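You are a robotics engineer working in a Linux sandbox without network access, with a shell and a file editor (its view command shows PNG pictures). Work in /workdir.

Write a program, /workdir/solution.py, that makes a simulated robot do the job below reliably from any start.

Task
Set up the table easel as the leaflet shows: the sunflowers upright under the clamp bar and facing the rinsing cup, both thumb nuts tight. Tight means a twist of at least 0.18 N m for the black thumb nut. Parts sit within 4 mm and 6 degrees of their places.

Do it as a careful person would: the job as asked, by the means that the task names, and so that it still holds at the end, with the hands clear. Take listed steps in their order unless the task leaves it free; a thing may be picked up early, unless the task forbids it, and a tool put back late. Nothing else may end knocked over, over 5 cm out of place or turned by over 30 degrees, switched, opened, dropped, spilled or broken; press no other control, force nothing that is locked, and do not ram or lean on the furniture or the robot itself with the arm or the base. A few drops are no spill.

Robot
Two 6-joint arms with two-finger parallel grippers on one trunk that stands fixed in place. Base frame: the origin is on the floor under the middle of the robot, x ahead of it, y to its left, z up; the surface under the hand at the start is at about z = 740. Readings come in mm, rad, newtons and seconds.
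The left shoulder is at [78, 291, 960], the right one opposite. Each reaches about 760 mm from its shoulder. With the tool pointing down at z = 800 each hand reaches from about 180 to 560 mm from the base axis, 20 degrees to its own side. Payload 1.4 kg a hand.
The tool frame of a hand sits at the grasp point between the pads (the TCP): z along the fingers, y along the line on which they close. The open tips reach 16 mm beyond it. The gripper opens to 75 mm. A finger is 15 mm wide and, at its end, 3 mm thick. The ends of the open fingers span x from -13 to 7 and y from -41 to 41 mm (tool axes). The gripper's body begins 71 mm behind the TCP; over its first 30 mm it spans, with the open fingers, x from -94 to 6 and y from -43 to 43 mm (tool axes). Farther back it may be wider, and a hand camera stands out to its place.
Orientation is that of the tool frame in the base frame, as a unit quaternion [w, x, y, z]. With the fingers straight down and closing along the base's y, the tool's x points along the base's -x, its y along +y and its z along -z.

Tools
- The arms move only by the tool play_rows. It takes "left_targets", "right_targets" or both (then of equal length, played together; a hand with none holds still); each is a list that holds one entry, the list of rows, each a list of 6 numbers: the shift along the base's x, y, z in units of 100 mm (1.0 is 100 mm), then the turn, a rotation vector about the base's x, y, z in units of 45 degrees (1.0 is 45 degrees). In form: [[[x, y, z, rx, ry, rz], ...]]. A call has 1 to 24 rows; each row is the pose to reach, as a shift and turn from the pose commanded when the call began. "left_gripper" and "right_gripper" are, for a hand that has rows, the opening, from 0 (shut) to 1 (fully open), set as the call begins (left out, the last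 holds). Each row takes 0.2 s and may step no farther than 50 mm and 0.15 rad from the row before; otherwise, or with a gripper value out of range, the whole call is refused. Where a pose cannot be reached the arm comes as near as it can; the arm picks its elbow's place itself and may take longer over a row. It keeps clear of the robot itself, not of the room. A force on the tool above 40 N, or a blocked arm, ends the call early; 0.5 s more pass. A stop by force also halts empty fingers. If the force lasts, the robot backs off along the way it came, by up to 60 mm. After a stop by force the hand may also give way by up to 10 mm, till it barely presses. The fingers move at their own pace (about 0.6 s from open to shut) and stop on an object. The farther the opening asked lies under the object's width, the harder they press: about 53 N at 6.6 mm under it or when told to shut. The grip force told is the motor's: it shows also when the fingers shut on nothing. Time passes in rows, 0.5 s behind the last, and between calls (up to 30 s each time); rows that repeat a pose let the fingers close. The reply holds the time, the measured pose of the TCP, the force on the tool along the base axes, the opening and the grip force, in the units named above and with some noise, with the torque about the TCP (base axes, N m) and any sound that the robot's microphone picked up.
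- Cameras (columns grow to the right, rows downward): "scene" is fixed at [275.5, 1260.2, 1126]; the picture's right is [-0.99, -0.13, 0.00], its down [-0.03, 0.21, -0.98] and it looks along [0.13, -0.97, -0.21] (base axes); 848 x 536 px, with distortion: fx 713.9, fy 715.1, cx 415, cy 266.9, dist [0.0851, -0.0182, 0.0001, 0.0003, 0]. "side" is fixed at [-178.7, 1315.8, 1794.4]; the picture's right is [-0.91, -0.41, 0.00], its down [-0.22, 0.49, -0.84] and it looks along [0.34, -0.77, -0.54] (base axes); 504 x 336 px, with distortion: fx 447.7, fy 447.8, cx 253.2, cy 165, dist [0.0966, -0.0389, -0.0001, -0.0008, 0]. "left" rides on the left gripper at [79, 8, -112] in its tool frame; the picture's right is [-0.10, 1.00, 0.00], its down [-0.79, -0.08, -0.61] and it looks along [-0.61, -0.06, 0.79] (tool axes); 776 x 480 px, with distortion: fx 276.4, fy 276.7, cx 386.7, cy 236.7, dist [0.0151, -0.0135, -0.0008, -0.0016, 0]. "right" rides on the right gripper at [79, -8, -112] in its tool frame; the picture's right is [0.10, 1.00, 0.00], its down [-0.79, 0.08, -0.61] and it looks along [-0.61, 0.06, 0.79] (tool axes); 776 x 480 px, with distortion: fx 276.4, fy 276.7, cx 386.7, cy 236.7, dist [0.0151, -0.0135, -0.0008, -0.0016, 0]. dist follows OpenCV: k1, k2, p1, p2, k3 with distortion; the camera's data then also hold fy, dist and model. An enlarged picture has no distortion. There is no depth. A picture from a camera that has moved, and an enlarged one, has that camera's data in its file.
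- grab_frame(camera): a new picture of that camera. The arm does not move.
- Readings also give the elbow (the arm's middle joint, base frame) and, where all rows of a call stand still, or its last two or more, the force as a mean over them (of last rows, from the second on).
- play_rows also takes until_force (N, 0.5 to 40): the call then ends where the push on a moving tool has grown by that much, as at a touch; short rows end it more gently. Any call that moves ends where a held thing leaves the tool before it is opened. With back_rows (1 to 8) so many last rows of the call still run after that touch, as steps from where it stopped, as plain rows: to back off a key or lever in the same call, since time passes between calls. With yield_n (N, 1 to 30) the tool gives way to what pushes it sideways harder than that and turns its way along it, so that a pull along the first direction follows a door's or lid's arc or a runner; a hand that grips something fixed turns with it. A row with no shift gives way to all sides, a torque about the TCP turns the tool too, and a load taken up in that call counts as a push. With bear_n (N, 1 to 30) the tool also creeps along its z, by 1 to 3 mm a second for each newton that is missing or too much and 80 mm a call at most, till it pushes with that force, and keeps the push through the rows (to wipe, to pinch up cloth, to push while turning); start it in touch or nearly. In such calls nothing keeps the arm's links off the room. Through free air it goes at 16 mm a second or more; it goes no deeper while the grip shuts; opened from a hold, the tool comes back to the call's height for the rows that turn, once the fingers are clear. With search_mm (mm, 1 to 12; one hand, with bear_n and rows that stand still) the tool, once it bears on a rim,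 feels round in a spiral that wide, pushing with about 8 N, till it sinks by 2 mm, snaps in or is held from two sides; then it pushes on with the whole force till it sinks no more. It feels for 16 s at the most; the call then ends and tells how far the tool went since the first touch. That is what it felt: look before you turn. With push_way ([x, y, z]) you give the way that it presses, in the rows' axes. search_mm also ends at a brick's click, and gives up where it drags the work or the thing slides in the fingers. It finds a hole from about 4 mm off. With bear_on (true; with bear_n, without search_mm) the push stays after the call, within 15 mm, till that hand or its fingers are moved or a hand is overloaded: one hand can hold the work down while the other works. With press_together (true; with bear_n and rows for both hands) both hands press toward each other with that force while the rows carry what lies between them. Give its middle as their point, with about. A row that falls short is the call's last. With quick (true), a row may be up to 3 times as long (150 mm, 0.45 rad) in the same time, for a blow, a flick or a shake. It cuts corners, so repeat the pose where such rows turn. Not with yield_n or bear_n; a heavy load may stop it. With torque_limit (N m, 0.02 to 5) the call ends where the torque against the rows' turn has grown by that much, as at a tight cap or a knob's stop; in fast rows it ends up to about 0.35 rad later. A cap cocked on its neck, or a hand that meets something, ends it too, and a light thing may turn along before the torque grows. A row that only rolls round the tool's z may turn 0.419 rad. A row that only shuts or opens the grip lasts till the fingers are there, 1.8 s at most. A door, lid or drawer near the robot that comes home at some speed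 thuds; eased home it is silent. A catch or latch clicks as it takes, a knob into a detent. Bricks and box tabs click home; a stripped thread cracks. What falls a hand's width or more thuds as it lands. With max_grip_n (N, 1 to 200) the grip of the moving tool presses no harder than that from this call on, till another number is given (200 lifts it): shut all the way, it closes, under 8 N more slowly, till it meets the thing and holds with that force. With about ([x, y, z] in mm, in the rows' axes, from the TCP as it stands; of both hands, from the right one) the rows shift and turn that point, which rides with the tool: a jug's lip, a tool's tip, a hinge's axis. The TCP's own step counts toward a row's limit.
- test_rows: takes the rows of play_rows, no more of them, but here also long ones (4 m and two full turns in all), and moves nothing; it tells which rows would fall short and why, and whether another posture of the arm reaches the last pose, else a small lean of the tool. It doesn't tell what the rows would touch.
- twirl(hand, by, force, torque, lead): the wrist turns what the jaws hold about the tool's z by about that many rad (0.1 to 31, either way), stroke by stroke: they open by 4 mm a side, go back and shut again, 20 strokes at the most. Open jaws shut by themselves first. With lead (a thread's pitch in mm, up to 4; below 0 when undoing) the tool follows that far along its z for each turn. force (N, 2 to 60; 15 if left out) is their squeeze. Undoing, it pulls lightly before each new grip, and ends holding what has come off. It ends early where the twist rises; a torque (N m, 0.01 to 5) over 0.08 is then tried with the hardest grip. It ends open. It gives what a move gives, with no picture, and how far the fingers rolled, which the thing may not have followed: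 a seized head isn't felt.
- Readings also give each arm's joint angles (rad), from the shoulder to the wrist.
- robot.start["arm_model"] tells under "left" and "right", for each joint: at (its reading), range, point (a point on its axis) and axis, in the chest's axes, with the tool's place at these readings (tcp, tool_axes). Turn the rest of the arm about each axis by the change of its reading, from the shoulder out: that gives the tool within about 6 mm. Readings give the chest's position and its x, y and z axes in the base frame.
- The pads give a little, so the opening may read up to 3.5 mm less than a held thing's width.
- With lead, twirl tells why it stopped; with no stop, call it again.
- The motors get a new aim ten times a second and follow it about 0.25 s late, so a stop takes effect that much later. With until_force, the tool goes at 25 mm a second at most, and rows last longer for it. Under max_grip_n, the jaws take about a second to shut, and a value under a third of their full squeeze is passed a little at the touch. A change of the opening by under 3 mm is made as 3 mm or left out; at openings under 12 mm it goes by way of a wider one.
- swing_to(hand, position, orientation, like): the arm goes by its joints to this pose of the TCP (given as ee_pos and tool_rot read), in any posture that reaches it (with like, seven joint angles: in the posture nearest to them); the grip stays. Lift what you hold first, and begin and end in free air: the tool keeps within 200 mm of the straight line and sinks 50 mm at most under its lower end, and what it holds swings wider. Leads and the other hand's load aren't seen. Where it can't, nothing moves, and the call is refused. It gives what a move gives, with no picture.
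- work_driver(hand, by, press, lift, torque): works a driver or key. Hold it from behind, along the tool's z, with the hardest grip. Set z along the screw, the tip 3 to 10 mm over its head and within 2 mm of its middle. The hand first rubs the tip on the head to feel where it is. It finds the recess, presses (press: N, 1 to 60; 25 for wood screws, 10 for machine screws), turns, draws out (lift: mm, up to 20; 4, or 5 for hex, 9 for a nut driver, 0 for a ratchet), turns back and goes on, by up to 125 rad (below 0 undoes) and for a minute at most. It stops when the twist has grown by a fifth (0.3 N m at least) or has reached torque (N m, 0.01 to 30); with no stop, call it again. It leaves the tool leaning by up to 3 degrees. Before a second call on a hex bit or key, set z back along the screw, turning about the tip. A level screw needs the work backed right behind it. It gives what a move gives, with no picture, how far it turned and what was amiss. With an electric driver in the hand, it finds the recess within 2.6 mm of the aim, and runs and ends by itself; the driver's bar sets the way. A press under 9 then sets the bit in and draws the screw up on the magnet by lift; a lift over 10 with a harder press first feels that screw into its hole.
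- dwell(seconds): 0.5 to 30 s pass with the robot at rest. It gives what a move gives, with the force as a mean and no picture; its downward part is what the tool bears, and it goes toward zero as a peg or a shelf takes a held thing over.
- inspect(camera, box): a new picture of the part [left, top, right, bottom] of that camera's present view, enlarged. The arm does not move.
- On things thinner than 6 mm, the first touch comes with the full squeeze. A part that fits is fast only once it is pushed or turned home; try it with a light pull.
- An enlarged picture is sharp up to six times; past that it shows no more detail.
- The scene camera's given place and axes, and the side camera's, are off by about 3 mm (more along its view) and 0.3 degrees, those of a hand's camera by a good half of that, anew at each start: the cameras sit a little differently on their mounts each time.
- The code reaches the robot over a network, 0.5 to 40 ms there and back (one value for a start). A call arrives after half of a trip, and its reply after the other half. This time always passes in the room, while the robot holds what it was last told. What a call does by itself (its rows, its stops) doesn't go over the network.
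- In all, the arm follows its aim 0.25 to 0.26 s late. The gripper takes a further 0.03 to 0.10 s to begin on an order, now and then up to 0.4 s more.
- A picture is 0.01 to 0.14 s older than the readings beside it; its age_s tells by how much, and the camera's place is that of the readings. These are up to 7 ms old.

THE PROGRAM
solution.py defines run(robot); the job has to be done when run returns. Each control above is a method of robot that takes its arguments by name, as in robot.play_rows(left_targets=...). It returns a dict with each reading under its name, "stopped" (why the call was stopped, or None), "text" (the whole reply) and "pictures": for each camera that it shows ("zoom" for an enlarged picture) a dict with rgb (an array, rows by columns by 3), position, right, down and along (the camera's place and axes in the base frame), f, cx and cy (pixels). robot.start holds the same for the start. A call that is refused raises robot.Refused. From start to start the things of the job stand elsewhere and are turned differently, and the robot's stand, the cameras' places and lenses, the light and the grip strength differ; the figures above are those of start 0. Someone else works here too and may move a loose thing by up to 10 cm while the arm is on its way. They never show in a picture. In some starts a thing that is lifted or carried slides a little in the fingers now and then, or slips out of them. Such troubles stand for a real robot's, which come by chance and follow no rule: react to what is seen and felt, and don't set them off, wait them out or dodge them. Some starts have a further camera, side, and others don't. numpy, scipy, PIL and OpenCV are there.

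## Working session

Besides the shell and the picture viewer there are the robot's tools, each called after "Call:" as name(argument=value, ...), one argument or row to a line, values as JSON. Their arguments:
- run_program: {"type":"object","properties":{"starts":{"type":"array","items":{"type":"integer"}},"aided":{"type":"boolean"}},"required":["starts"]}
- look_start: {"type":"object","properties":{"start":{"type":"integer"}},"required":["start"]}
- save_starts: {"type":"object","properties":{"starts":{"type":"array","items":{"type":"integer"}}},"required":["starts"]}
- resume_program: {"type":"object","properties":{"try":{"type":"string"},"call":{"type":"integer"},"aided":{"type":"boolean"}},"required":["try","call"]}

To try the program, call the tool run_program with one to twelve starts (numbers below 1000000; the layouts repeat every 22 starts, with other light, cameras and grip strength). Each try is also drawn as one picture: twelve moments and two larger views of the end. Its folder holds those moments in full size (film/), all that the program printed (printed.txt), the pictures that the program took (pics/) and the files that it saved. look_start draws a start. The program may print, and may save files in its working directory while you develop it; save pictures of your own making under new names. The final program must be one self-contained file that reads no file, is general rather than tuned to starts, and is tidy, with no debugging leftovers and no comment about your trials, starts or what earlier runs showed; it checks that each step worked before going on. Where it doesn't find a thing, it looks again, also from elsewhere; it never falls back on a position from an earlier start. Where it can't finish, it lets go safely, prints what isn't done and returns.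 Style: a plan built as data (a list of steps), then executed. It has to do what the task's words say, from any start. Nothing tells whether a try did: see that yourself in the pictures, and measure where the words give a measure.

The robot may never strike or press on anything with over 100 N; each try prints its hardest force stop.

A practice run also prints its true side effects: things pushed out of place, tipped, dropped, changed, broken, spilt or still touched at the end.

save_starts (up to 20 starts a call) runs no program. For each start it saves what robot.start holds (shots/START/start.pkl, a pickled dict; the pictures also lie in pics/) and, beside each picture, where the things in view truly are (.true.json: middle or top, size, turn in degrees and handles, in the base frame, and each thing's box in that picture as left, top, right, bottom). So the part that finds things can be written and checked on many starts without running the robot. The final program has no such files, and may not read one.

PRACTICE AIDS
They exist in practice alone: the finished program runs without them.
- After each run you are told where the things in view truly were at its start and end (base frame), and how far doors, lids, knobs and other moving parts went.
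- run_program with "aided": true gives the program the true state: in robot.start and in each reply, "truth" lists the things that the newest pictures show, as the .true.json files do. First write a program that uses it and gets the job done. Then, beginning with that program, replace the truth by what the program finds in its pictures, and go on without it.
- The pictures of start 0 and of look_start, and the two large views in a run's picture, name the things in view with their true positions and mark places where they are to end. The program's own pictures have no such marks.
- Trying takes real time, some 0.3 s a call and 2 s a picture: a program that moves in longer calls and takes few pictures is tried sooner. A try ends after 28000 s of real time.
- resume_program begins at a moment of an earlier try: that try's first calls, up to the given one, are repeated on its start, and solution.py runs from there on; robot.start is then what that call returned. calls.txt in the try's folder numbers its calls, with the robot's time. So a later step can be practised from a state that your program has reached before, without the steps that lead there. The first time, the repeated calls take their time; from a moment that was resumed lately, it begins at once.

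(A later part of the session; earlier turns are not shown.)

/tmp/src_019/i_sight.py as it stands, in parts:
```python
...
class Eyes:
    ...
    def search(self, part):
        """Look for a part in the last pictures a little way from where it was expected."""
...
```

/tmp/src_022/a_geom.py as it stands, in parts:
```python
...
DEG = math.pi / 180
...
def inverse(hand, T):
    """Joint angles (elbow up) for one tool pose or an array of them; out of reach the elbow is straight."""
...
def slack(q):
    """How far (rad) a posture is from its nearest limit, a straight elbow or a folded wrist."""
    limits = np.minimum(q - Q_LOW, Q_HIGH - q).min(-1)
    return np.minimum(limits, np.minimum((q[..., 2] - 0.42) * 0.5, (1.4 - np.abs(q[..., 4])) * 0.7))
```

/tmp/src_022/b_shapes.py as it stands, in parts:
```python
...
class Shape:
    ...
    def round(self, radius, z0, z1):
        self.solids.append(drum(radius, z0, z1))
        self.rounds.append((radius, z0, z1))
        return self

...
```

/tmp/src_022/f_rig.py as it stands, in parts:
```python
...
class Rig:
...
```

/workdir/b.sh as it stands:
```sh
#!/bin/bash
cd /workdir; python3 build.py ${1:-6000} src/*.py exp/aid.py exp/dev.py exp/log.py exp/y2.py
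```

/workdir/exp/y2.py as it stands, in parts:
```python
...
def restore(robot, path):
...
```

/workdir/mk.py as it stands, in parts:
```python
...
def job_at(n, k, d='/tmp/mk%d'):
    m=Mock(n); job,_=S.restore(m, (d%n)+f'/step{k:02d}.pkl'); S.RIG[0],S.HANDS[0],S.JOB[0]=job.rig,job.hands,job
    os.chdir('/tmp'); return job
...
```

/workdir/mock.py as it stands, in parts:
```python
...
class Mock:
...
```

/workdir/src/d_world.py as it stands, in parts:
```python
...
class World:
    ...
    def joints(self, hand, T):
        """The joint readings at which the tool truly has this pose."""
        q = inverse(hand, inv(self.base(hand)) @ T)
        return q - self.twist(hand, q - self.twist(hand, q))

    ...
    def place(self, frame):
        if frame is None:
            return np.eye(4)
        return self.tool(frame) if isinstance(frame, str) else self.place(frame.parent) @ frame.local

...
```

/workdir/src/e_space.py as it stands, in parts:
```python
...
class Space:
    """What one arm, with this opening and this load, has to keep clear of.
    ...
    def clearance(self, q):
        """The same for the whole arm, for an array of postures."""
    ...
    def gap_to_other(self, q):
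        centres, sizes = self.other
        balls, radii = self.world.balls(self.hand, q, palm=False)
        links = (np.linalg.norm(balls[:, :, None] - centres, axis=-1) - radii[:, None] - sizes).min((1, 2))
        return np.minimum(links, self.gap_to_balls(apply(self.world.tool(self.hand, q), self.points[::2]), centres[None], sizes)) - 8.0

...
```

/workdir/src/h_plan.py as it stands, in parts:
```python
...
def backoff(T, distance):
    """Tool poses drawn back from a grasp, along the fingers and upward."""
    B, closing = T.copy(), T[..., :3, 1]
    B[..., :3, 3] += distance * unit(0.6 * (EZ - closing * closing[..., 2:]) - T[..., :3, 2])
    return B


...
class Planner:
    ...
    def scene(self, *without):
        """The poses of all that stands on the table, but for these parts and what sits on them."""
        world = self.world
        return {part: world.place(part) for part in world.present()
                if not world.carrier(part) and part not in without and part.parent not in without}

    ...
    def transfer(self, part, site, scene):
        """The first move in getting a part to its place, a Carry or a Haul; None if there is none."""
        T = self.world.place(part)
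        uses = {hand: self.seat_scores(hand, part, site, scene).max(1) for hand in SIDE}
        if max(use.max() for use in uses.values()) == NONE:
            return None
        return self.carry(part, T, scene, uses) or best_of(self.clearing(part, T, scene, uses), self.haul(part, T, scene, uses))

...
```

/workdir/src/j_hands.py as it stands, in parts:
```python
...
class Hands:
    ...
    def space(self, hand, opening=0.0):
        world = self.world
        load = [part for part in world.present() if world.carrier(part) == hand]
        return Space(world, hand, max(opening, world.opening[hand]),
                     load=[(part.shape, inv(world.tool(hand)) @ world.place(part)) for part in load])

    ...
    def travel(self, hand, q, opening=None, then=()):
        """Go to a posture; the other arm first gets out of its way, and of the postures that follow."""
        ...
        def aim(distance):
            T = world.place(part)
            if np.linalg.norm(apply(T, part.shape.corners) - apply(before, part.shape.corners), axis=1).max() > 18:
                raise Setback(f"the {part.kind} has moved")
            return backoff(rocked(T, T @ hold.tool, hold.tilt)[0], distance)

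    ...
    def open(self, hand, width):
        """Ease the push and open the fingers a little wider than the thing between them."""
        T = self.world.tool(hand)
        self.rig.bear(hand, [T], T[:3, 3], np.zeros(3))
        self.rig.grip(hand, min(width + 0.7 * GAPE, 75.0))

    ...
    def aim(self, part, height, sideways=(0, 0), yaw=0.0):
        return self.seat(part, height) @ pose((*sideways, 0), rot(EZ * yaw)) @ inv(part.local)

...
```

```bash
cd /workdir; cat mk.py; cat mock.py | head -80; ls runs/023_start18/*.pkl
```

```text
import sys, os, io, contextlib
from mock import *
from solution import *
def job_at(n, k, d='/tmp/mk%d'):
    m=Mock(n); job,_=S.restore(m, (d%n)+f'/step{k:02d}.pkl'); S.RIG[0],S.HANDS[0],S.JOB[0]=job.rig,job.hands,job
    os.chdir('/tmp'); return job
quiet=lambda: contextlib.redirect_stdout(io.StringIO())
import pickle, json, glob, time, os, sys
import solution as S, numpy as np
from scipy.spatial.transform import Rotation
WIDTH=[0]
if hasattr(S,'Hands'):
    _shut=S.Hands.shut
    def shut(self,part,hold,*a): WIDTH[0]=hold.width-0.8; return _shut(self,part,hold,*a)
    S.Hands.shut=shut; S.World.see=lambda *a,**k:{}; S.FRICTION*=0.01; S.KEEP[0]=False
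    def scan(self,*a):
        if not self.world.parts['foot'].known: S.aid_init(self.world,self.rig.robot.start['truth'],1.0); leaflet(self.world)
        for p in self.world.present(): p.sure=True
    S.Finder.scan=scan; S.Eyes.watch=lambda *a,**k:[]; _sink=S.Hands.sink; S.STIFFNESS*=1000
if hasattr(S,'Wrench'):
    _draw=S.Wrench.draw
    def draw(self,hand,*a):
        m=self.rig.robot._r; m.r[hand+'_ft_torque']=[0,0,0.6 if len(a[-1])>10 else 0.1]; r=_draw(self,hand,*a); m.r[hand+'_ft_torque']=[0,0,0]; return r
    S.Wrench.draw=draw
def leaflet(w):
    p=w.parts['leaflet']
    if p.known: return
    plan=S.FloorPlan({q:w.place(q) for q in w.present()},np.array([[0,-800,0],[1100,-800,0],[1100,800,0],[0,800,0.]]))
    rng=np.random.default_rng(int(abs(w.parts['cup'].local[0,3])))
    for k in range(300):
        T=S.flat_pose(rng.uniform(650,780+k/3),rng.uniform(-220,55),rng.uniform(-101,-81)*S.DEG)
        if plan.room(p.shape,T[None],99)[0]>15: break
    w.put(p,None,T,S.doubt(1,1))
class Mock:
    Refused=type('Refused',(Exception,),{})
    def __init__(s,n):
        s.start=pickle.load(open(f'/workdir/shots/{n}/start.pkl','rb'))
        th={}
        for f in glob.glob(f'/workdir/shots/{n}/pics/*.true.json'):
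            for t in json.load(open(f))['things']: th[(t['name'],tuple(t['centre']))]=t
        s.start['truth']=list(th.values()); s.n=0; s.rows=0; s.r=dict(s.start,**{'left_mean force':[0,0,0],'right_mean force':[0,0,0]},left_ft_torque=[0,0,0],right_ft_torque=[0,0,0],time=0,stopped=None,pictures={},text='')
        s.T={h:S.forward(h,S.joints_of(h,s.start[h+'_joint angles'])) for h in S.SIDE}
    def play_rows(s,**k):
        s.n+=1
        for h in S.SIDE:
            if h+'_targets' in k:
                rows=np.array(k[h+'_targets'][0]); s.rows+=len(rows); assert len(rows)<=24
                r=rows[-1]; T=s.T[h]; s.T[h]=T=S.pose(T[:3,3]+100*r[:3],S.rot(r[3:]*np.pi/4)@T[:3,:3]); q=S.inverse(h,T); sg=S.SIDE[h]
                s.r[h+'_joint angles']=[-sg*q[0],q[1],0,q[2],q[3],sg*q[4]+np.pi/2,sg*q[5]]; s.r[h+'_ee_pos']=list(T[:3,3])
                if h+'_gripper' in k: s.r[h+'_width']=75*k[h+'_gripper'] or WIDTH[0]; s.r[h+'_grasp_force']=50
        return dict(s.r)
    def adopt(s,rig):
        for h in S.SIDE:
            s.T[h]=rig.drives[h].aim; s.play_rows(**{h+'_targets':[[[0]*6]],h+'_gripper':rig.world.opening[h]/75})
    def dwell(s,**k): return dict(s.r)
    def pic(s,c): p=dict(s.start['pictures'][c]); p['rgb']=p['rgb']*0; return p
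    def grab_frame(s,camera): s.n+=1; return dict(pictures={camera:s.pic(camera)})
    def inspect(s,camera,box): s.n+=1; return dict(pictures={'zoom':s.pic(camera)})
if __name__=='__main__':
    os.chdir('/tmp')
    for n in map(int,sys.argv[1:]):
        m=Mock(n); t=time.time(); S.run(m); print(n,m.n,m.rows,round(time.time()-t),flush=True); os.system(f'mkdir -p mk{n}; mv log.txt step*.pkl mk{n}/')
runs/023_start18/case0303.pkl
runs/023_start18/case0335.pkl
runs/023_start18/over_canvas.pkl
runs/023_start18/over_clamp.pkl
runs/023_start18/over_cup.pkl
runs/023_start18/over_head.pkl
runs/023_start18/over_ledge.pkl
runs/023_start18/over_nut1.pkl
runs/023_start18/over_nut2.pkl
runs/023_start18/over_post1.pkl
runs/023_start18/over_post2.pkl
runs/023_start18/step00.pkl
runs/023_start18/step01.pkl
runs/023_start18/step02.pkl
runs/023_start18/step03.pkl
runs/023_start18/step04.pkl
runs/023_start18/step05.pkl
runs/023_start18/step06.pkl
runs/023_start18/step07.pkl
runs/023_start18/step08.pkl
runs/023_start18/step09.pkl
runs/023_start18/step10.pkl
runs/023_start18/step11.pkl
runs/023_start18/step12.pkl
```

```bash
cd /workdir; ./b.sh 11000; cat > t32.py <<'E'
from mk import *
job=job_at(18,6,'/workdir/runs/023_start%d'); w=job.world
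_f=S.Rig.play
def play(self,hand,poses,*a,**k):
    q=inverse(hand,np.array(poses)); print(hand,len(poses)); 
    for a_,T in zip(q,poses): print('  ',(a_/DEG).round(),T[:3,3].round(), f'gap {Space(w,hand,50).clearance(a_[None])[0]:.0f} other {Space(w,hand,50).gap_to_other(a_[None])[0]:.0f}')
    return _f(self,hand,poses,*a,**k)
S.Rig.play=play
p=w.parts['clamp']; print((w.q['right']/DEG).round(),(w.q['left']/DEG).round())
mv=job.planner.transfer(p,w.place(job.foot),job.planner.scene(p)); h=mv.hold
job.hands.travel(h.hand,w.joints(h.hand,backoff(w.place(p)@h.tool,55.)),72)
E
timeout 300 python3 t32.py
```

```text
[27. 37. 53. 72. 30. 64.] [-66.  42.  97. -10.  51.  39.]
right 10
   [26. 38. 50. 73. 29. 65.] [ 480.  -49. 1007.] gap 33 other 62
   [23. 34. 53. 67. 27. 66.] [ 502.  -66. 1027.] gap 27 other 73
   [21. 31. 56. 62. 25. 66.] [ 521.  -84. 1049.] gap 27 other 84
   [19. 27. 59. 56. 24. 67.] [ 537. -104. 1072.] gap 40 other 95
   [17. 23. 62. 51. 22. 67.] [ 551. -125. 1097.] gap 40 other 105
   [15. 20. 65. 45. 21. 68.] [ 562. -148. 1123.] gap 40 other 112
   [12. 16. 67. 40. 19. 68.] [ 569. -171. 1150.] gap 40 other 119
   [10. 13. 70. 35. 17. 69.] [ 572. -196. 1178.] gap 40 other 126
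   [ 9. 10. 73. 31. 16. 69.] [ 573. -215. 1201.] gap 40 other 131
   [ 8.  9. 74. 29. 16. 69.] [ 572. -223. 1210.] gap 40 other 132
right 17
   [ 7. 11. 73. 29. 15. 67.] [ 582. -230. 1190.] gap 40 other 125
   [ 5. 11. 78. 26. 13. 62.] [ 588. -251. 1160.] gap 40 other 126
   [ 3. 12. 82. 22. 11. 56.] [ 590. -273. 1130.] gap 40 other 126
   [ 1. 12. 87. 19.  9. 51.] [ 590. -294. 1099.] gap 40 other 126
   [-0. 13. 91. 16.  7. 46.] [ 586. -315. 1070.] gap 40 other 126
   [-2. 13. 96. 12.  5. 41.] [ 580. -335. 1040.] gap 40 other 127
   [ -4.  14. 100.   9.   3.  36.] [ 571. -355. 1011.] gap 40 other 127
   [ -6.  14. 105.   6.   1.  31.] [ 560. -373.  983.] gap 40 other 128
   [ -8.  14. 109.   2.  -1.  26.] [ 545. -391.  956.] gap 40 other 128
   [-10.  15. 114.  -1.  -3.  21.] [ 529. -407.  929.] gap 40 other 129
   [-12.  15. 118.  -4.  -5.  15.] [ 511. -421.  904.] gap 40 other 130
   [-14.  16. 123.  -8.  -7.  10.] [ 490. -435.  881.] gap 40 other 131
   [-16.  16. 128. -11.  -9.   5.] [ 468. -446.  858.] gap 40 other 131
   [-18.  17. 132. -15. -11.  -0.] [ 444. -456.  837.] gap 40 other 132
   [-20.  17. 137. -18. -13.  -5.] [ 419. -464.  818.] gap 40 other 133
   [-21.  17. 140. -21. -15. -10.] [ 398. -469.  804.] gap 32 other 134
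   [-22.  18. 142. -22. -15. -11.] [ 390. -470.  799.] gap 27 other 134
```

```bash
cd /workdir; sed -n '118,186p' src/b_shapes.py; sed -n '1,67p' src/a_geom.py | grep "^def \|^[A-Z]"
```

```text
        """Rows (point, tangent, two face normals, kind, edge number) of the edges turned toward eye."""
        rows, number = [self.rows], self.rows[-1, -1]
        reach, toward = math.hypot(eye[0], eye[1]), math.atan2(eye[1], eye[0])
        for radius, z0, z1 in self.rounds:
            for sign in (-1, 1) if reach > 1.5 * radius else ():
                a = toward + sign * math.acos(radius / reach)
                out, number = np.array([math.cos(a), math.sin(a), 0.0]), number + 1
                front = np.array([math.cos(toward), math.sin(toward), 0.0])
                rows.append([np.r_[radius * out + z * EZ, EZ, front, unit(out - 0.3 * front), OUTER, number]
                             for z in np.linspace(z0 + 1, z1 - 1, int(np.clip((z1 - z0) / 1.5, 4, 16)))])
        rows = np.vstack(rows)
        sight = unit(eye - rows[:, :3])
        f1, f2 = (sight * rows[:, 6:9]).sum(1), (sight * rows[:, 9:12]).sum(1)
        facing = np.where(rows[:, 12] == OUTER, np.maximum(f1, f2), f1)
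        keep = facing > 0.08
        return rows[keep], f1[keep], f2[keep]


# The frames of the foot and the bars sit midway between the two posts, with the easel's front toward -y.
POST_X, BEAM_TOP, PLATE_TOP, RECESS_Y = 60.0, 40.0, 18.0, -75.0
SHOULDER, POST_TOP, STUD_TOP = 62.0, 236.0, 258.6
GROOVE_Y = -21.0
MORTISE, LEDGE_GROOVE, CLAMP_GROOVE, RECESS = 36.0, 14.8, 7.0, 12.0


def build_shapes():
    foot = Shape(np.inf).box((-110, -22, 0), (110, 22, BEAM_TOP)).ring(0, RECESS_Y, PLATE_TOP, 25.0)
    foot.box((-90, -110, 0), (90, -22, PLATE_TOP), (1, 1)).box((-90, 22, 0), (90, 60, PLATE_TOP), (1, 0))
    post = Shape(POST_TOP + 0.1).box((-13, -7, 0), (13, 7, SHOULDER), (2, 1)).box((-9, -7, SHOULDER), (9, 7, POST_TOP), (2, 0))
    post.round(2.7, POST_TOP, STUD_TOP).ring(0, 0, STUD_TOP, 2.5, 1, OUTER)
    ledge = Shape(np.inf).box((-108, -36, 0), (108, 14, 26)).slot(0, GROOVE_Y, 26, 184.2, 16.6)
    clamp = Shape(np.inf).box((-82, -38, 0), (82, 14, 18))
    head = Shape(np.inf).box((-85, -12, 0), (85, 12, 14))
    for s in (-1, 1):
        foot.slot(s * POST_X, 0, BEAM_TOP, 26.8, 14.6)
        ledge.slot(s * POST_X, 0, 26, 19.1, 14.8).slot(s * POST_X, 0, 0, 19.1, 14.8, -1)
        clamp.slot(s * POST_X, 0, 18, 19.1, 14.9).slot(s * POST_X, 0, 0, 19.1, 14.9, -1)
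        head.ring(s * POST_X, 0, 14, 3.8).ring(s * POST_X, 0, 0, 3.8, -1)
        post.line((13 * s, -7, SHOULDER), (13 * s, 7, SHOULDER), EZ, s * EX, OUTER)
    cup = Shape().round(24, 0, 50).ring(0, 0, 50, 24, 1, OUTER).ring(0, 0, 0.3, 24, -1, OUTER).ring(0, 0, 50, 22.4)
    nut = Shape().round(13.8, 5, 13).ring(0, 0, 14, 13.2, 1, OUTER).ring(0, 0, 4.2, 13.2, -1, OUTER)
    nut.ring(0, 0, 14, 2.8).solids.append(drum(9, 0, 5))
    leaflet = Shape()
    leaflet.solids.append(Solid([[x, y, z] for x in (-210, 210) for y, z in ((0, 0), (152, 264), (192, 0))]))
    up, face = unit([0, 152, 262]), unit([0, -262, 152])
    for s in (-1, 1):
        leaflet.line((210 * s, 0, 2), (210 * s, 152, 264), face, s * EX, OUTER)
    leaflet.line((-210, 0, 2), (210, 0, 2), face, -up, OUTER)
    leaflet.line((-210, 152, 264), (210, 152, 264), face, up, OUTER)
    shapes = dict(foot=foot, post=post, ledge=ledge, clamp=clamp, head=head, cup=cup, nut=nut, leaflet=leaflet,
                  canvas=Shape().box((-90, -7.5, 0), (90, 7.5, 130)),
                  block=Shape(np.inf).box((-105, -30, 0), (105, 30, 18)))
    return {kind: shape.done() for kind, shape in shapes.items()}


SHAPES = build_shapes()

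# ---------------------------------------------------------------- the robot's own shape

FINGER = [(-9, 0, 16), (7, 0, 16), (-9, 3.5, 16), (7, 3.5, 16), (7, 11, -25), (7, 25, -58), (7, 25, -71),
          (7, 0, -71), (-94, 0, -71), (-94, 12, -71), (-94, 0, -63), (-94, 12, -63)]
FINGERS = {s: Solid(np.array(FINGER) * (1, s, 1)) for s in (-1, 1)}
FINGER_SKIN = FINGERS[1].skin(9.0)
PALM = [cuboid((-94, -46, -101), (6, 46, -71)), drum(33, -225, -101, x=-44), cuboid((-20, -12, -130), (80, 12, -114)),
        cuboid((72, -20, -140), (104, 20, -108))]
PALM_SKIN = np.vstack([s.skin(18.0) for s in PALM])
PALM_BALLS = np.array([(-20, 0, -85, 55), (-68, 0, -85, 55), (-44, 0, -135, 38), (-44, 0, -195, 40), (30, 0, -122, 22),
                       (60, 0, -122, 20), (88, 0, -124, 24), (-35, 0, -50, 48), (-5, 0, -10, 32)], float)
BALL = Solid(unit([(i, j, k) for i in (-1, 0, 1) for j in (-1, 0, 1) for k in (-1, 0, 1) if i or j or k]))
EX, EY, EZ = np.eye(3)
DEG = math.pi / 180
TABLE = 740.0
def unit(v):
def wrap(a):
def rot(v):
def rotvec(R):
def skew(v):
def pose(p=(0, 0, 0), R=None):
def flat_pose(x, y, yaw, z=TABLE):
def inv(T):
def apply(T, P):
def shifted(T, d):
def turned(T, v, about):
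```

```bash
cd /workdir; sed -n '170,232p' runs/023_start22/log.txt | cut -c1-180 | grep -v "bear\|grip"; ls runs/023_start22/o01[5-9]* runs/023_start22/o02[0-9]* | tr '\n' ' '
```

```text
     DOUBT 118 post2 0.80/58 -> 0.80/58 False moved 0.0
   SEATED post2 [1.   0.92] [60.89  0.41  3.76] rot [ 0.25 -0.42  0.78] sd [0.23 0.38 0.16] [0.29 0.18 0.34]
## saved step03 at call 118
===== [118 138s 459r] stand the easel within reach
[118 138s 475r] SITE ([ 565. -104.  740.] -100) -> ([425.  50. 740.] -60) score -13.2 evals 14 ledge:-3.7 canvas:-5.2 clamp:-0.4 head:-0.6 nut1:-0.8 nut2:-0.9 cup:-0.1
[118 138s 475r] move_foot <right pad [95.  0. 32.] z [-0.6  0.  -0.8] tilt 0 s -3.1> arr(15, 4, 4)
[118 138s 475r] park left
[123 168s 523r] grasp foot <right pad [95.  0. 32.] z [-0.6  0.  -0.8] tilt 0 s -3.1>
     see 125 right foot:0.95 post2:0.95 clamp:0.93 leaflet:1.00
     see 126 scene foot:0.97 post1:0.97 post2:1.00 ledge:1.00 block:0.99 clamp:0.96 leaflet:0.58 canvas:1.00 cup:0.93 nut1:0.98 nut2:0.96
     see 128 right foot:0.97 post2:0.97 clamp:0.92 leaflet:0.76
     settle 1.11 
   shut 43.7 53.2
[133 178s 554r] release right None
     see 137 right foot:0.95 post2:0.96 clamp:1.00
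     see 138 scene foot:0.97 post1:0.95 post2:0.99 ledge:0.98 block:0.96 clamp:0.95 head:1.00 leaflet:0.94 canvas:1.00 cup:0.92 nut1:0.94 nut2:0.95
## saved step04 at call 138
===== [138 181s 567r] slide the ledge down the uprights
[138 181s 567r] grasp ledge <right pad [  0. -11.  14.] z [ 0.3  0.  -1. ] tilt 0 s -0.4>
     see 143 right ledge:1.00 block:1.00
     see 144 scene foot:0.98 ledge:0.98 block:0.94 clamp:0.96 canvas:1.00
     see 146 right ledge:0.99 block:1.00
     settle 0.94 
   shut 49.8 52.4
     see 150 right ledge:0.97 block:1.00 canvas:1.00
     see 151 scene foot:1.00 ledge:0.99 block:0.94 clamp:0.99 canvas:1.00
   inhand [-0.21 -0.01  1.9 ] [ 0.12 -0.12 -0.07] foot [433.83  41.7 ] -60.3 h -30.2 d [ 342.54 -352.26] r [ -0.09  -0.07 
[151 195s 601r] put_down right ([ 311. -360.  740.] -90)
     see 156 right ledge:1.00 block:0.98 leaflet:1.00 canvas:0.96
     see 157 scene foot:1.00 ledge:0.98 block:0.98 clamp:0.96 canvas:1.00
   inhand [-0.39  0.1   1.52] [ 0.29 -0.29 -0.04] foot [433.81  41.72] -60.3 h -27.8 d [ 284.   -308.21] r [ -0.19   1.02 
     settle 1.40 h -58.6 d [ 287.55 -306.66] r [ -0.21   0.07 -30.05] F [-1.7 -0.1  0.3] M [0.04 0.01 0.05]
[162 210s 656r] release right None
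     see 166 right ledge:1.00 block:0.97 canvas:1.00
     see 167 scene foot:0.98 ledge:0.99 block:0.98 clamp:0.96 canvas:1.00
[167 213s 668r] grasp ledge <left pad [-96. -11.  15.] z [ 0.6  0.  -0.8] tilt 0 s -1.6>
[167 213s 668r] park right
     see 173 left ledge:0.22 block:0.29 canvas:0.79
     see 174 scene foot:0.97 ledge:0.08 block:0.96 clamp:0.96 canvas:0.99
     see 174 left ledge:0.44 block:0.29 canvas:0.79
     see 174 scene foot:0.97 ledge:0.46 block:0.96 clamp:0.96 canvas:0.99
     see 174 left ledge:0.43 block:0.29 canvas:0.79
     see 174 scene foot:0.97 ledge:0.46 block:0.96 clamp:0.96 canvas:0.99
     DOUBT 174 ledge 0.22/35 -> 0.46/103 False moved 0.0
[174 229s 706r] lose ledge
slide the ledge down the uprights: the ledge is not where it was expected
[174 229s 706r] recover 0
     see 178 left block:0.27 clamp:0.50 canvas:0.87
     see 178 right block:0.99 canvas:0.99
     see 178 scene foot:0.90 post1:0.62 post2:0.74 block:0.93 clamp:0.86 head:0.90 leaflet:0.72 canvas:0.96 cup:0.77 nut1:0.73 nut2:0.67
     see 178 side foot:0.80 post1:0.62 post2:0.54 block:0.47 clamp:0.69 head:0.50 leaflet:1.00 canvas:0.88 cup:0.34 nut1:0.65 nut2:0.65
     see 179 left ledge:1.00
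runs/023_start22/o0150.jpg runs/023_start22/o0151.jpg runs/023_start22/o0156.jpg runs/023_start22/o0157.jpg runs/023_start22/o0166.jpg runs/023_start22/o0167.jpg runs/023_start22/o0173.jpg runs/023_start22/o0174.jpg runs/023_start22/o0174_0.jpg runs/023_start22/o0174_1.jpg runs/023_start22/o0178.jpg runs/023_start22/o0179.jpg runs/023_start22/o0181.jpg runs/023_start22/o0182.jpg runs/023_start22/o0184.jpg runs/023_start22/o0189.jpg runs/023_start22/o0190.jpg runs/023_start22/o0194.jpg runs/023_start22/o0195.jpg runs/023_start22/o0196.jpg runs/023_start22/o0197.jpg runs/023_start22/o0199.jpg runs/023_start22/o0200.jpg runs/023_start22/o0201.jpg runs/023_start22/o0202.jpg runs/023_start22/o0209.jpg runs/023_start22/o0210.jpg runs/023_start22/o0211.jpg runs/023_start22/o0212.jpg runs/023_start22/o0241.jpg runs/023_start22/o0242.jpg runs/023_start22/o0243.jpg runs/023_start22/o0249.jpg runs/023_start22/o0250.jpg runs/023_start22/o0252.jpg runs/023_start22/o0258.jpg runs/023_start22/o0259.jpg runs/023_start22/o0265.jpg runs/023_start22/o0266.jpg runs/023_start22/o0267.jpg runs/023_start22/o0268.jpg runs/023_start22/o0270.jpg runs/023_start22/o0271.jpg runs/023_start22/o0272.jpg runs/023_start22/o0273.jpg runs/023_start22/o0289.jpg runs/023_start22/o0290.jpg runs/023_start22/o0291.jpg runs/023_start22/o0296.jpg runs/023_start22/o0297.jpg runs/023_start22/o0299.jpg 
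```

```bash
cd /workdir; grep -l "left the tool" runs/*/log.txt runs/*/printed.txt 2>/dev/null; grep -h -B3 -A3 "left the tool" runs/*/log.txt runs/*/printed.txt 2>/dev/null | grep -v "  see\|grip" | cut -c1-170 | head -60; ls runs | wc -l
```

```text
runs/020_start3/log.txt
runs/020_start5/log.txt
runs/023_start9/log.txt
   inhand [6.39 0.15 2.21] [ 0.24  2.81 -0.12] foot [ 460.98 -219.29] -148.2 h -5.8 d [-0.61  0.29] r [-0.24 -0.6  -0.88] 
     bear 1 2N h -4.8 d [-2.    0.41] r [ 0.35  0.69 -6.73] F [1.4 0.3 0.8] M [-0.04  0.03  0.31]
  [718] play_rows stopped: stopped in row 3 (right hand): the held thing left the tool; the commanded pose is now the measured one
     bear 5 2N h 3.1 d [-5.77  1.96] r [  0.23   2.5  -26.38] F [-1.5 -1.9 -0.5] M [ 0.   -0.01  0.13]
[719 781s 3054r] lose nut1
--
     settle 1.53 
   shut 23.1 52.1
  [341] play_rows stopped: stopped in row 5 (right hand): the held thing left the tool; the commanded pose is now the measured one
[342 349s 1269r] lose head
put the head bar on the studs: the head slipped out of the fingers
--
     settle 0.74 
   shut 17.0 56.5
  [95] play_rows stopped: stopped in row 5 (left hand): the held thing left the tool; the commanded pose is now the measured one
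[96 96s 338r] lose post2
put the second upright into the foot: the post slipped out of the fingers
--
   inhand [ 2.26 -0.14 -2.16] [ 0.43  0.66 -0.04] foot [562.94 -73.91] -5.9 h 47.9 d [-210.4    95.77] r [-72.99  64.1  -
[118 120s 398r] put_down right ([ 414. -247.  747.] 11)
  [119] play_rows stopped: stopped in row 4 (right hand): the held thing left the tool; the commanded pose is now the measured one
[120 124s 407r] lose post2
put the second upright into the foot: the post slipped out of the fingers
63
```

```bash
cd /workdir; cat > st2.py <<'E'
import re,glob,numpy as np
for f in sorted(glob.glob('runs/02[0-9]*/log.txt')):
    prev=None; name=''
    for i,l in enumerate(open(f)):
        m=re.search(r'\] grasp (\w+)',l)
        if m: prev=np.zeros(6); name=m.group(1)
        m=re.match(r'\s+inhand \[(.*?)\] \[(.*?)\]',l)
        if m and prev is not None:
            v=np.array([float(x) for x in (m.group(1)+' '+m.group(2)).split()])
            d=v-prev; prev=v
            if np.linalg.norm(d[:3])>4 or np.linalg.norm(d[3:])>3: print(f[5:-8],i,name,d.round(1))
E
python3 st2.py
```

```text
020_start0 90 post1 [ 2.6  0.  -4.4  0.4  0.1  0. ]
020_start0 139 post2 [-4.8 -0.  -2.2  0.  -0.9 -0. ]
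020_start11 296 canvas [-4.2  0.1 -1.1  0.   0.5  0.1]
020_start3 318 canvas [-4.  -0.2 -9.2  0.  -0.  -0.1]
020_start3 820 nut1 [ 6.1  0.2  2.6  0.2  1.2 -0.1]
020_start4 315 canvas [  0.8   0.1 -10.3  -0.1   0.2  -0.2]
020_start4 322 canvas [ 1.4  0.1  3.9  0.5 -1.6 -0. ]
020_start5 220 ledge [ 6.2  0.1  8.8  0.  -0.7  0.1]
020_start5 323 canvas [-5.4  0.2 -6.3 -0.   0.1 -0.2]
020_start5 331 canvas [ 1.2 -0.1  2.1  0.1 -3.6  0.2]
020_start8 304 canvas [ 0.3 -0.  -4.2  0.1  0.2  0.1]
023_start12 510 nut1 [ 3.9  0.  -1.6 -0.1  1.   0. ]
023_start13 467 nut1 [-4.3  0.2 -1.  -0.  -1.1  0. ]
023_start14 106 post1 [ 3.6  0.   5.5 -0.1  0.2  0. ]
023_start14 173 post1 [ 1.7 -0.1 -5.2  0.   0.8 -0. ]
023_start14 208 post1 [ 5.2 -0.1  5.   0.   0.4  0. ]
023_start14 761 canvas [ 2.  -0.  -7.4  0.1 -0.6  0. ]
023_start15 95 post1 [ 8.7  0.  -2.1  0.4 -1.9  0. ]
023_start15 185 ledge [ 0.1  0.1  1.1  0.1 -3.6 -0.1]
023_start15 899 cup [ 3.8 -0.   3.  -0.   0.8 -0. ]
023_start17 130 post2 [-3.   0.1 -2.8  0.  -0.6  0. ]
023_start17 276 canvas [ 2.1 -0.1 -4.8  0.  -0.2 -0.1]
023_start18 248 canvas [-3.4  0.  -4.5 -0.1 -0.3 -0.2]
023_start18 259 canvas [ 0.9  0.   1.8 -0.  -4.3  0.1]
023_start18 297 clamp [-4.7 -0.   0.8  0.2 -0.3  0.3]
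023_start19 322 canvas [-5.1  0.  -7.5  0.2 -0.3 -0. ]
023_start19 740 nut2 [ 3.4  0.2 -2.8  0.2  0.4 -0.1]
023_start20 756 nut2 [-4.5  0.  -0.9  0.   0.4 -0. ]
023_start20 977 cup [-8.6  0.1 -1.2  0.1 -0.6 -0.1]
023_start22 135 post2 [ 4.7  0.1 -0.9 -0.1  0.3  0.1]
023_start22 319 canvas [-7.8 -0.   4.8  0.2 -0.9 -0. ]
023_start22 326 canvas [-4.7  0.  -9.   0.1  0.3  0.2]
```

```bash
cd /workdir; grep -n "SITE\|scanned" runs/023_start14/log.txt | cut -c1-330; grep -n "SEATED" runs/023_start14/log.txt | cut -c1-100; sed -n 905,960p runs/023_start14/log.txt | grep -v "  see\|bear\|grip" | cut -c1-200; cat t21.py
```

```text
50:   scanned: foot[403,-117,760]86 leaflet[719,-56,872]-88 canvas[608,-399,811]-110 block[607,-399,749]-110 ledge[276,-408,753]81 post1[435,145,747]-90 post2[411,39,747]-90 clamp[426,-418,749]-110 head[453,354,747]44 cup[312,346,765]-14 nut1[566,-47,746]1 nut2[548,229,747]-0
55:   scanned: foot[404,-117,760]86 leaflet[718,-56,872]-88 canvas[608,-399,811]-110 block[608,-399,749]-110 ledge[276,-408,753]81 post1[435,145,747]-90 post2[411,39,747]-90 clamp[426,-418,749]-110 head[453,354,747]44 cup[313,346,765]-14 nut1[566,-47,746]1 nut2[548,230,746]-0
58:[21 16s 133r] SITE ([ 379. -115.  740.] 86) -> ([ 379. -115.  740.] 86) score -14.3 evals 43 post1:-3.5 post2:-1.8 ledge:-1.9 canvas:-3.0 clamp:-0.7 head:-0.8 nut1:-0.9 nut2:-0.9 cup:-3.4
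80:   scanned: foot[402,-116,760]86 leaflet[717,-55,872]-88 canvas[607,-398,811]-110 block[606,-398,749]-110 ledge[275,-407,753]81 post1[381,145,747]-89 post2[409,39,747]-90 clamp[425,-418,749]-110 head[451,355,747]44 cup[311,347,765]-15 nut1[564,-47,746]1 nut2[545,231,746]-1
659:[370 352s 1335r] SITE ([ 377. -115.  740.] 86) -> ([350. -25. 740.] 90) score -9.1 evals 14 ledge:-1.1 canvas:-2.9 clamp:-0.9 head:-0.6 nut1:-0.9 nut2:-0.8 cup:-0.4
917:[592 576s 2192r] SITE ([347. -29. 739.] 90) -> ([347. -29. 739.] 90) score -2.0 evals 3 nut1:-0.8 nut2:-0.8 cup:-0.4
920:[592 576s 2196r] SITE ([347. -29. 739.] 90) -> ([347. -29. 739.] 90) score -2.0 evals 3 nut1:-0.8 nut2:-0.8 cup:-0.4
923:[592 576s 2199r] SITE ([347. -29. 739.] 90) -> ([347. -29. 739.] 90) score -3.3 evals 3 nut1:-1.0 nut2:-1.8 cup:-0.6
926:[592 576s 2203r] SITE ([347. -29. 739.] 90) -> ([347. -29. 739.] 90) score -4.7 evals 3 nut1:-1.7 nut2:-2.1 cup:-1.0
929:[592 576s 2212r] SITE ([347. -29. 739.] 90) -> ([375. 100. 740.] 105) score -8.0 evals 12 nut1:-3.2 nut2:-1.5 cup:-1.9
545:   SEATED post1 [0.09 1.95] [-59.93   0.02   4.05] rot [ 1.13  1.18 -1.06] sd [0.53 0.44 0.71] [
656:   SEATED post2 [0.39 0.75] [59.96  0.3   3.74] rot [ 0.51  0.14 -0.53] sd [0.28 0.2  0.25] [0.1
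750:   SEATED ledge [0.79 1.52] [ 0.59 -0.36 66.14] rot [ 1.52  0.07 -0.05] sd [0.12 0.11 0.16] [0.0
792:   SEATED canvas [1.42 0.17] [ -0.75 -21.29  77.52] rot [1.7  0.18 0.01] sd [0.33 0.4  0.28] [0.
870:   SEATED clamp [1.71 1.69] [  0.79  -3.45 199.71] rot [-1.69  0.13  0.05] sd [0.26 0.23 0.1 ] [
914:   SEATED head [1.28 0.58] [  1.53  -4.6  241.15] rot [ 0.02  0.44 -0.1 ] sd [0.38 0.32 0.12] [0
1193:   SEATED nut1 [0.4  0.41] [-57.94  -2.12 255.12] rot [ 0.89  0.39 -0.15] sd [0.49 0.32 0.11] [
1411:   SEATED nut2 [0.57 0.19] [ 61.78  -7.58 254.34] rot [1.91 0.26 0.16] sd [0.57 0.38 0.12] [0.3
1454:   SEATED cup [1.15 0.67] [ -1.07 -75.38   6.21] rot [-0.07  0.67  0.01] sd [0.14 0.19 0.1 ] [0
[586 572s 2174r] release left foot
   SEATED head [1.28 0.58] [  1.53  -4.6  241.15] rot [ 0.02  0.44 -0.1 ] sd [0.38 0.32 0.12] [0.08 0.41 0.1 ]
## saved step08 at call 592
===== [592 576s 2189r] tighten the first thumb nut
[592 576s 2192r] SITE ([347. -29. 739.] 90) -> ([347. -29. 739.] 90) score -2.0 evals 3 nut1:-0.8 nut2:-0.8 cup:-0.4
tighten the first thumb nut: found no way to take the nut to its place
[592 576s 2192r] recover 0
[592 576s 2196r] SITE ([347. -29. 739.] 90) -> ([347. -29. 739.] 90) score -2.0 evals 3 nut1:-0.8 nut2:-0.8 cup:-0.4
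tighten the first thumb nut: found no way to take the nut to its place
[592 576s 2196r] recover 1
[592 576s 2199r] SITE ([347. -29. 739.] 90) -> ([347. -29. 739.] 90) score -3.3 evals 3 nut1:-1.0 nut2:-1.8 cup:-0.6
tighten the first thumb nut: found no way to take the nut to its place
[592 576s 2199r] recover 2
[592 576s 2203r] SITE ([347. -29. 739.] 90) -> ([347. -29. 739.] 90) score -4.7 evals 3 nut1:-1.7 nut2:-2.1 cup:-1.0
tighten the first thumb nut: found no way to take the nut to its place
[592 576s 2203r] recover 3
[592 576s 2212r] SITE ([347. -29. 739.] 90) -> ([375. 100. 740.] 105) score -8.0 evals 12 nut1:-3.2 nut2:-1.5 cup:-1.9
[592 576s 2212r] move_foot <right pad [-95.   0.  32.] z [ 0.7  0.  -0.7] tilt 0 s -6.2> arr(15, 4, 4)
[596 604s 2257r] grasp foot <right pad [-95.   0.  32.] z [ 0.7  0.  -0.7] tilt 0 s -6.2>
     settle 0.45 
   shut 43.9 54.7
[606 613s 2307r] release right None
[611 617s 2324r] grasp nut1 <right pad [ 0.  0. 14.] z [ 0.7  0.2 -0.7] tilt 0 s -2.6>
     settle 0.77 
   shut 26.2 26.1
   inhand [ 0.94  0.07 -0.17] [ 0.06  0.16 -0.04] foot [377.06  96.93] 104.9 h -217.2 d [-129.1  -141.51] r [   0.14    0.
[623 630s 2358r] put_down right ([ 300. -210.  740.] 2)
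   inhand [ 1.03  0.09 -0.46] [ 0.11  0.03 -0.07] foot [377.06  96.94] 104.9 h -215.1 d [-219.76  151.41] r [  -1.6    -0.
     settle 2.86 h -253.5 d [-217.27  155.28] r [  -0.39   -0.58 -102.56] F [ 1.7  0.7 -2.7] M [ 0.05 -0.03 -0.02]
from mk import *
import cv2
def draw(w,extra=(),title='',mark=None):
    s=0.55; im=np.full((int(800*s),int(1400*s),3),255,np.uint8)
    px=lambda P: np.column_stack([(700-P[:,1])*s,(900-P[:,0])*s]).astype(np.int32)
    for p,T in [(p,w.place(p)) for p in w.present()]+list(extra):
        for so in p.shape.solids: cv2.polylines(im,[cv2.convexHull(px(apply(T,so.corners)))],True,(0,0,255) if p is mark else (0,0,0),1)
        cv2.putText(im,p.name,tuple(int(v) for v in px(apply(T,p.shape.middle)[None])[0]),0,0.35,(255,0,0),1)
    for h in SIDE: cv2.circle(im,tuple(int(v) for v in px(arm_base(h)[None]+(50,0,0))[0]),6,(0,150,0),-1)
    cv2.putText(im,title,(5,15),0,0.5,(0,0,0),1); return im
def diag(job,name):
    w=job.world; pl=job.planner; p=w.parts[name]; T=w.place(p); G=GRASPS[p.kind]; sc=pl.scene(p); out=f'{name} at {apply(T,p.shape.middle).round()} {yaw_of(T)/DEG:.0f} foot {w.place(job.foot)[:2,3].round()} {yaw_of(w.place(job.foot))/DEG:.0f}'
    for h in SIDE:
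        s0=slack(w.joints(h,T@G.poses)); free=pl.holds(h,p,T,{}); full=pl.holds(h,p,T,sc); use=pl.seat_scores(h,p,w.place(job.foot),sc)
        out+=f'\n   {h}: reach {(s0>0.025).any(1).sum()} (best {s0.max():.2f}) alone {(free>NONE).any(1).sum()} in scene {(full>NONE).any(1).sum()} seat {(use>NONE).any(1).sum()}'
    print(out)
if __name__=='__main__':
    ims=[]
    for n,k,name in ((0,8,'nut1'),(1,4,'ledge'),(9,10,'cup'),(12,5,'canvas'),(15,4,'ledge'),(19,7,'head'),(20,4,'ledge')):
        job=job_at(n,k); print(n,end=' '); diag(job,name); ims.append(draw(job.world,title=str(n),mark=job.world.parts[name]))
    ims.append(ims[0]*0+255); cv2.imwrite('/workdir/v.png',np.vstack([np.hstack(ims[k:k+2]) for k in range(0,8,2)]))
```

```bash
cd /workdir; cat > t33.py <<'E'
from mk import *
for n,name in ((19,'nut1'),(19,'nut2'),(12,'nut1'),(13,'nut1'),(13,'nut2'),(14,'nut2'),(20,'nut2')):
    m=Mock(n); job,_=S.restore(m,f'/workdir/runs/023_start{n}/over_{name}.pkl'); w=job.world; p=w.parts[name]; h=p.parent
    q=w.joints(h,np.array([job.hands.aim(p,6.5,yaw=-a*DEG) for a in range(0,61,12)]))
    print(n,name,h,job.hands.space(h).gap_to_other(q).round(), slack(q).round(2), (q[-1]/DEG).round())
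E
timeout 300 python3 t33.py;  awk '/^\[63[0-9] /{p=1} p' runs/023_start13/log.txt | grep -v "  see" | head -32 | cut -c1-200
```

```text
19 nut1 right [ 30.  19.  14.  -7. -31. -50.] [0.72 0.72 0.72 0.7  0.63 0.5 ] [ 39.   3.  96.  59. -29. -56.]
19 nut2 left [33. 44. 56. 65. 68. 67.] [0.67 0.67 0.65 0.62 0.56 0.47] [-36.  19.  78.  58. -40. -61.]
12 nut1 right [87. 85. 85. 86. 88. 87.] [0.47 0.58 0.62 0.64 0.64 0.64] [ 29.   4.  97.  44.  -8. -10.]
13 nut1 right [87. 87. 87. 84. 82. 68.] [0.79 0.8  0.78 0.68 0.58 0.5 ] [ 34.   3.  98.  52. -40. -58.]
13 nut2 right [81. 80. 71. 57. 44. 27.] [0.65 0.64 0.62 0.58 0.51 0.42] [ 19.  24.  72.  58. -42. -59.]
14 nut2 left [167. 171. 170. 170. 171. 172.] [0.76 0.76 0.75 0.71 0.61 0.46] [-12.   1.  98.  61. -35. -52.]
20 nut2 right [178. 176. 172. 169. 155. 130.] [0.52 0.54 0.55 0.54 0.53 0.5 ] [ 18.  14.  82.  59. -16. -35.]
[636 728s 2797r] sink right nut2 6.90 2.50
     bear 2 -0N h 8.1 d [ 0.29 -0.41] r [-0.19  0.37 -0.18] F [-3.8 -0.6 -1.6] M [ 0.01 -0.02 -0.02]
     bear 2 -0N h 7.6 d [0.47 1.11] r [ 0.04  0.08 -0.04] F [3.4 0.5 2.5] M [-0.05  0.15 -0.01]
   inhand [-1.28 -0.   -0.81] [-0.22  0.58  0.14] foot [ 469.89 -199.06] -31.7 h 6.9 d [-0.12 -0.04] r [-0.3   0.47 -0.3 ] F
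     bear 8 2N h 6.4 d [1.58 1.2 ] r [  0.1   -0.43 -59.78] F [-3.8 -1.   1.4] M [ 0.05 -0.13  0.1 ]
     TURN 60 got 59.8 d [1.58 1.2  0.06] tilt 0.4 F [-3.8 -1.   1.4] M [ 0.05 -0.13  0.1 ] tw 0.12 w 26.4 
   inhand [-1.44 -0.   -0.65] [-0.15  1.03  0.09] foot [ 470.1  -198.62] -31.8 h 6.7 d [-0.08  0.29] r [  0.02  -0.14 -59.45
[645 732s 2849r] release right foot
     bear 1 -0N h 6.5 d [-0.37  0.23] r [ -0.19  -0.14 -59.54] F [-6.4 -3.7 -4.6] M [ 0.   -0.23 -0.02]
     grip 42 -> 42.2 0.1N t 734.5
[648 736s 2866r] tighten nut2
[648 736s 2866r] approach nut2 <right pad [-0.  0. 14.] z [ 0.   0.7 -0.7] tilt 0 s 3.6> 6.03 1.83
     DOUBT 651 foot 0.69/98 -> 0.93/125 True moved 20.6
     settle 1.28 
     grip 0 -> 27.1 17.3N t 746.1
[655 746s 2903r] TAKE h 6.03 seen 8.3 w 27.1 foot [ 478.16 -195.1 ] -28.3 q [-3. 22. 76. 53. 43. 54.]
     TURN 105 got 104.7 d [ 0.69 -1.98 -0.49] tilt 1.0 F [-1.  0.  2.] M [-0.08 -0.07  0.03] tw 0.03 w 27.1 
     grip 42 -> 42.0 0.1N t 751.1
     settle 0.92 
     grip 0 -> 26.6 16.8N t 757.7
[662 758s 2971r] TAKE h 5.74 seen 8.3 w 26.6 foot [ 477.65 -195.07] -28.8 q [-3. 21. 76. 53. 42. 54.]
     TURN 105 got 105.1 d [ 1.09 -2.79  1.26] tilt 0.9 F [-5.8 -3.5 -0.5] M [-0.1   0.04  0.11] tw 0.14 w 26.6 
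     grip 42 -> 41.8 0.1N t 762.7
     settle 0.94 
     grip 0 -> 27.1 16.0N t 768.3
[668 768s 3040r] TAKE h 5.45 seen 7.7 w 27.1 foot [ 476.79 -195.42] -29.2 q [-3. 21. 77. 52. 42. 54.]
     TURN 105 got 104.8 d [ 1.27 -1.46 -1.06] tilt 0.7 F [-4.7 -2.1 -0.2] M [ 0.01 -0.03  0.11] tw 0.13 w 27.1 
     grip 42 -> 42.0 0.1N t 774.3
     settle 1.25 
     grip 0 -> 26.8 16.3N t 780.6
[675 781s 3118r] TAKE h 5.16 seen 7.0 w 26.8 foot [ 476.06 -195.81] -29.6 q [-3. 21. 78. 51. 41. 52.]
     TURN 105 got 104.4 d [-0.06 -1.43 -3.09] tilt 0.8 F [-3.4 -2.1  0.3] M [-0.04  0.01  0.07] tw 0.09 w 26.6 
```

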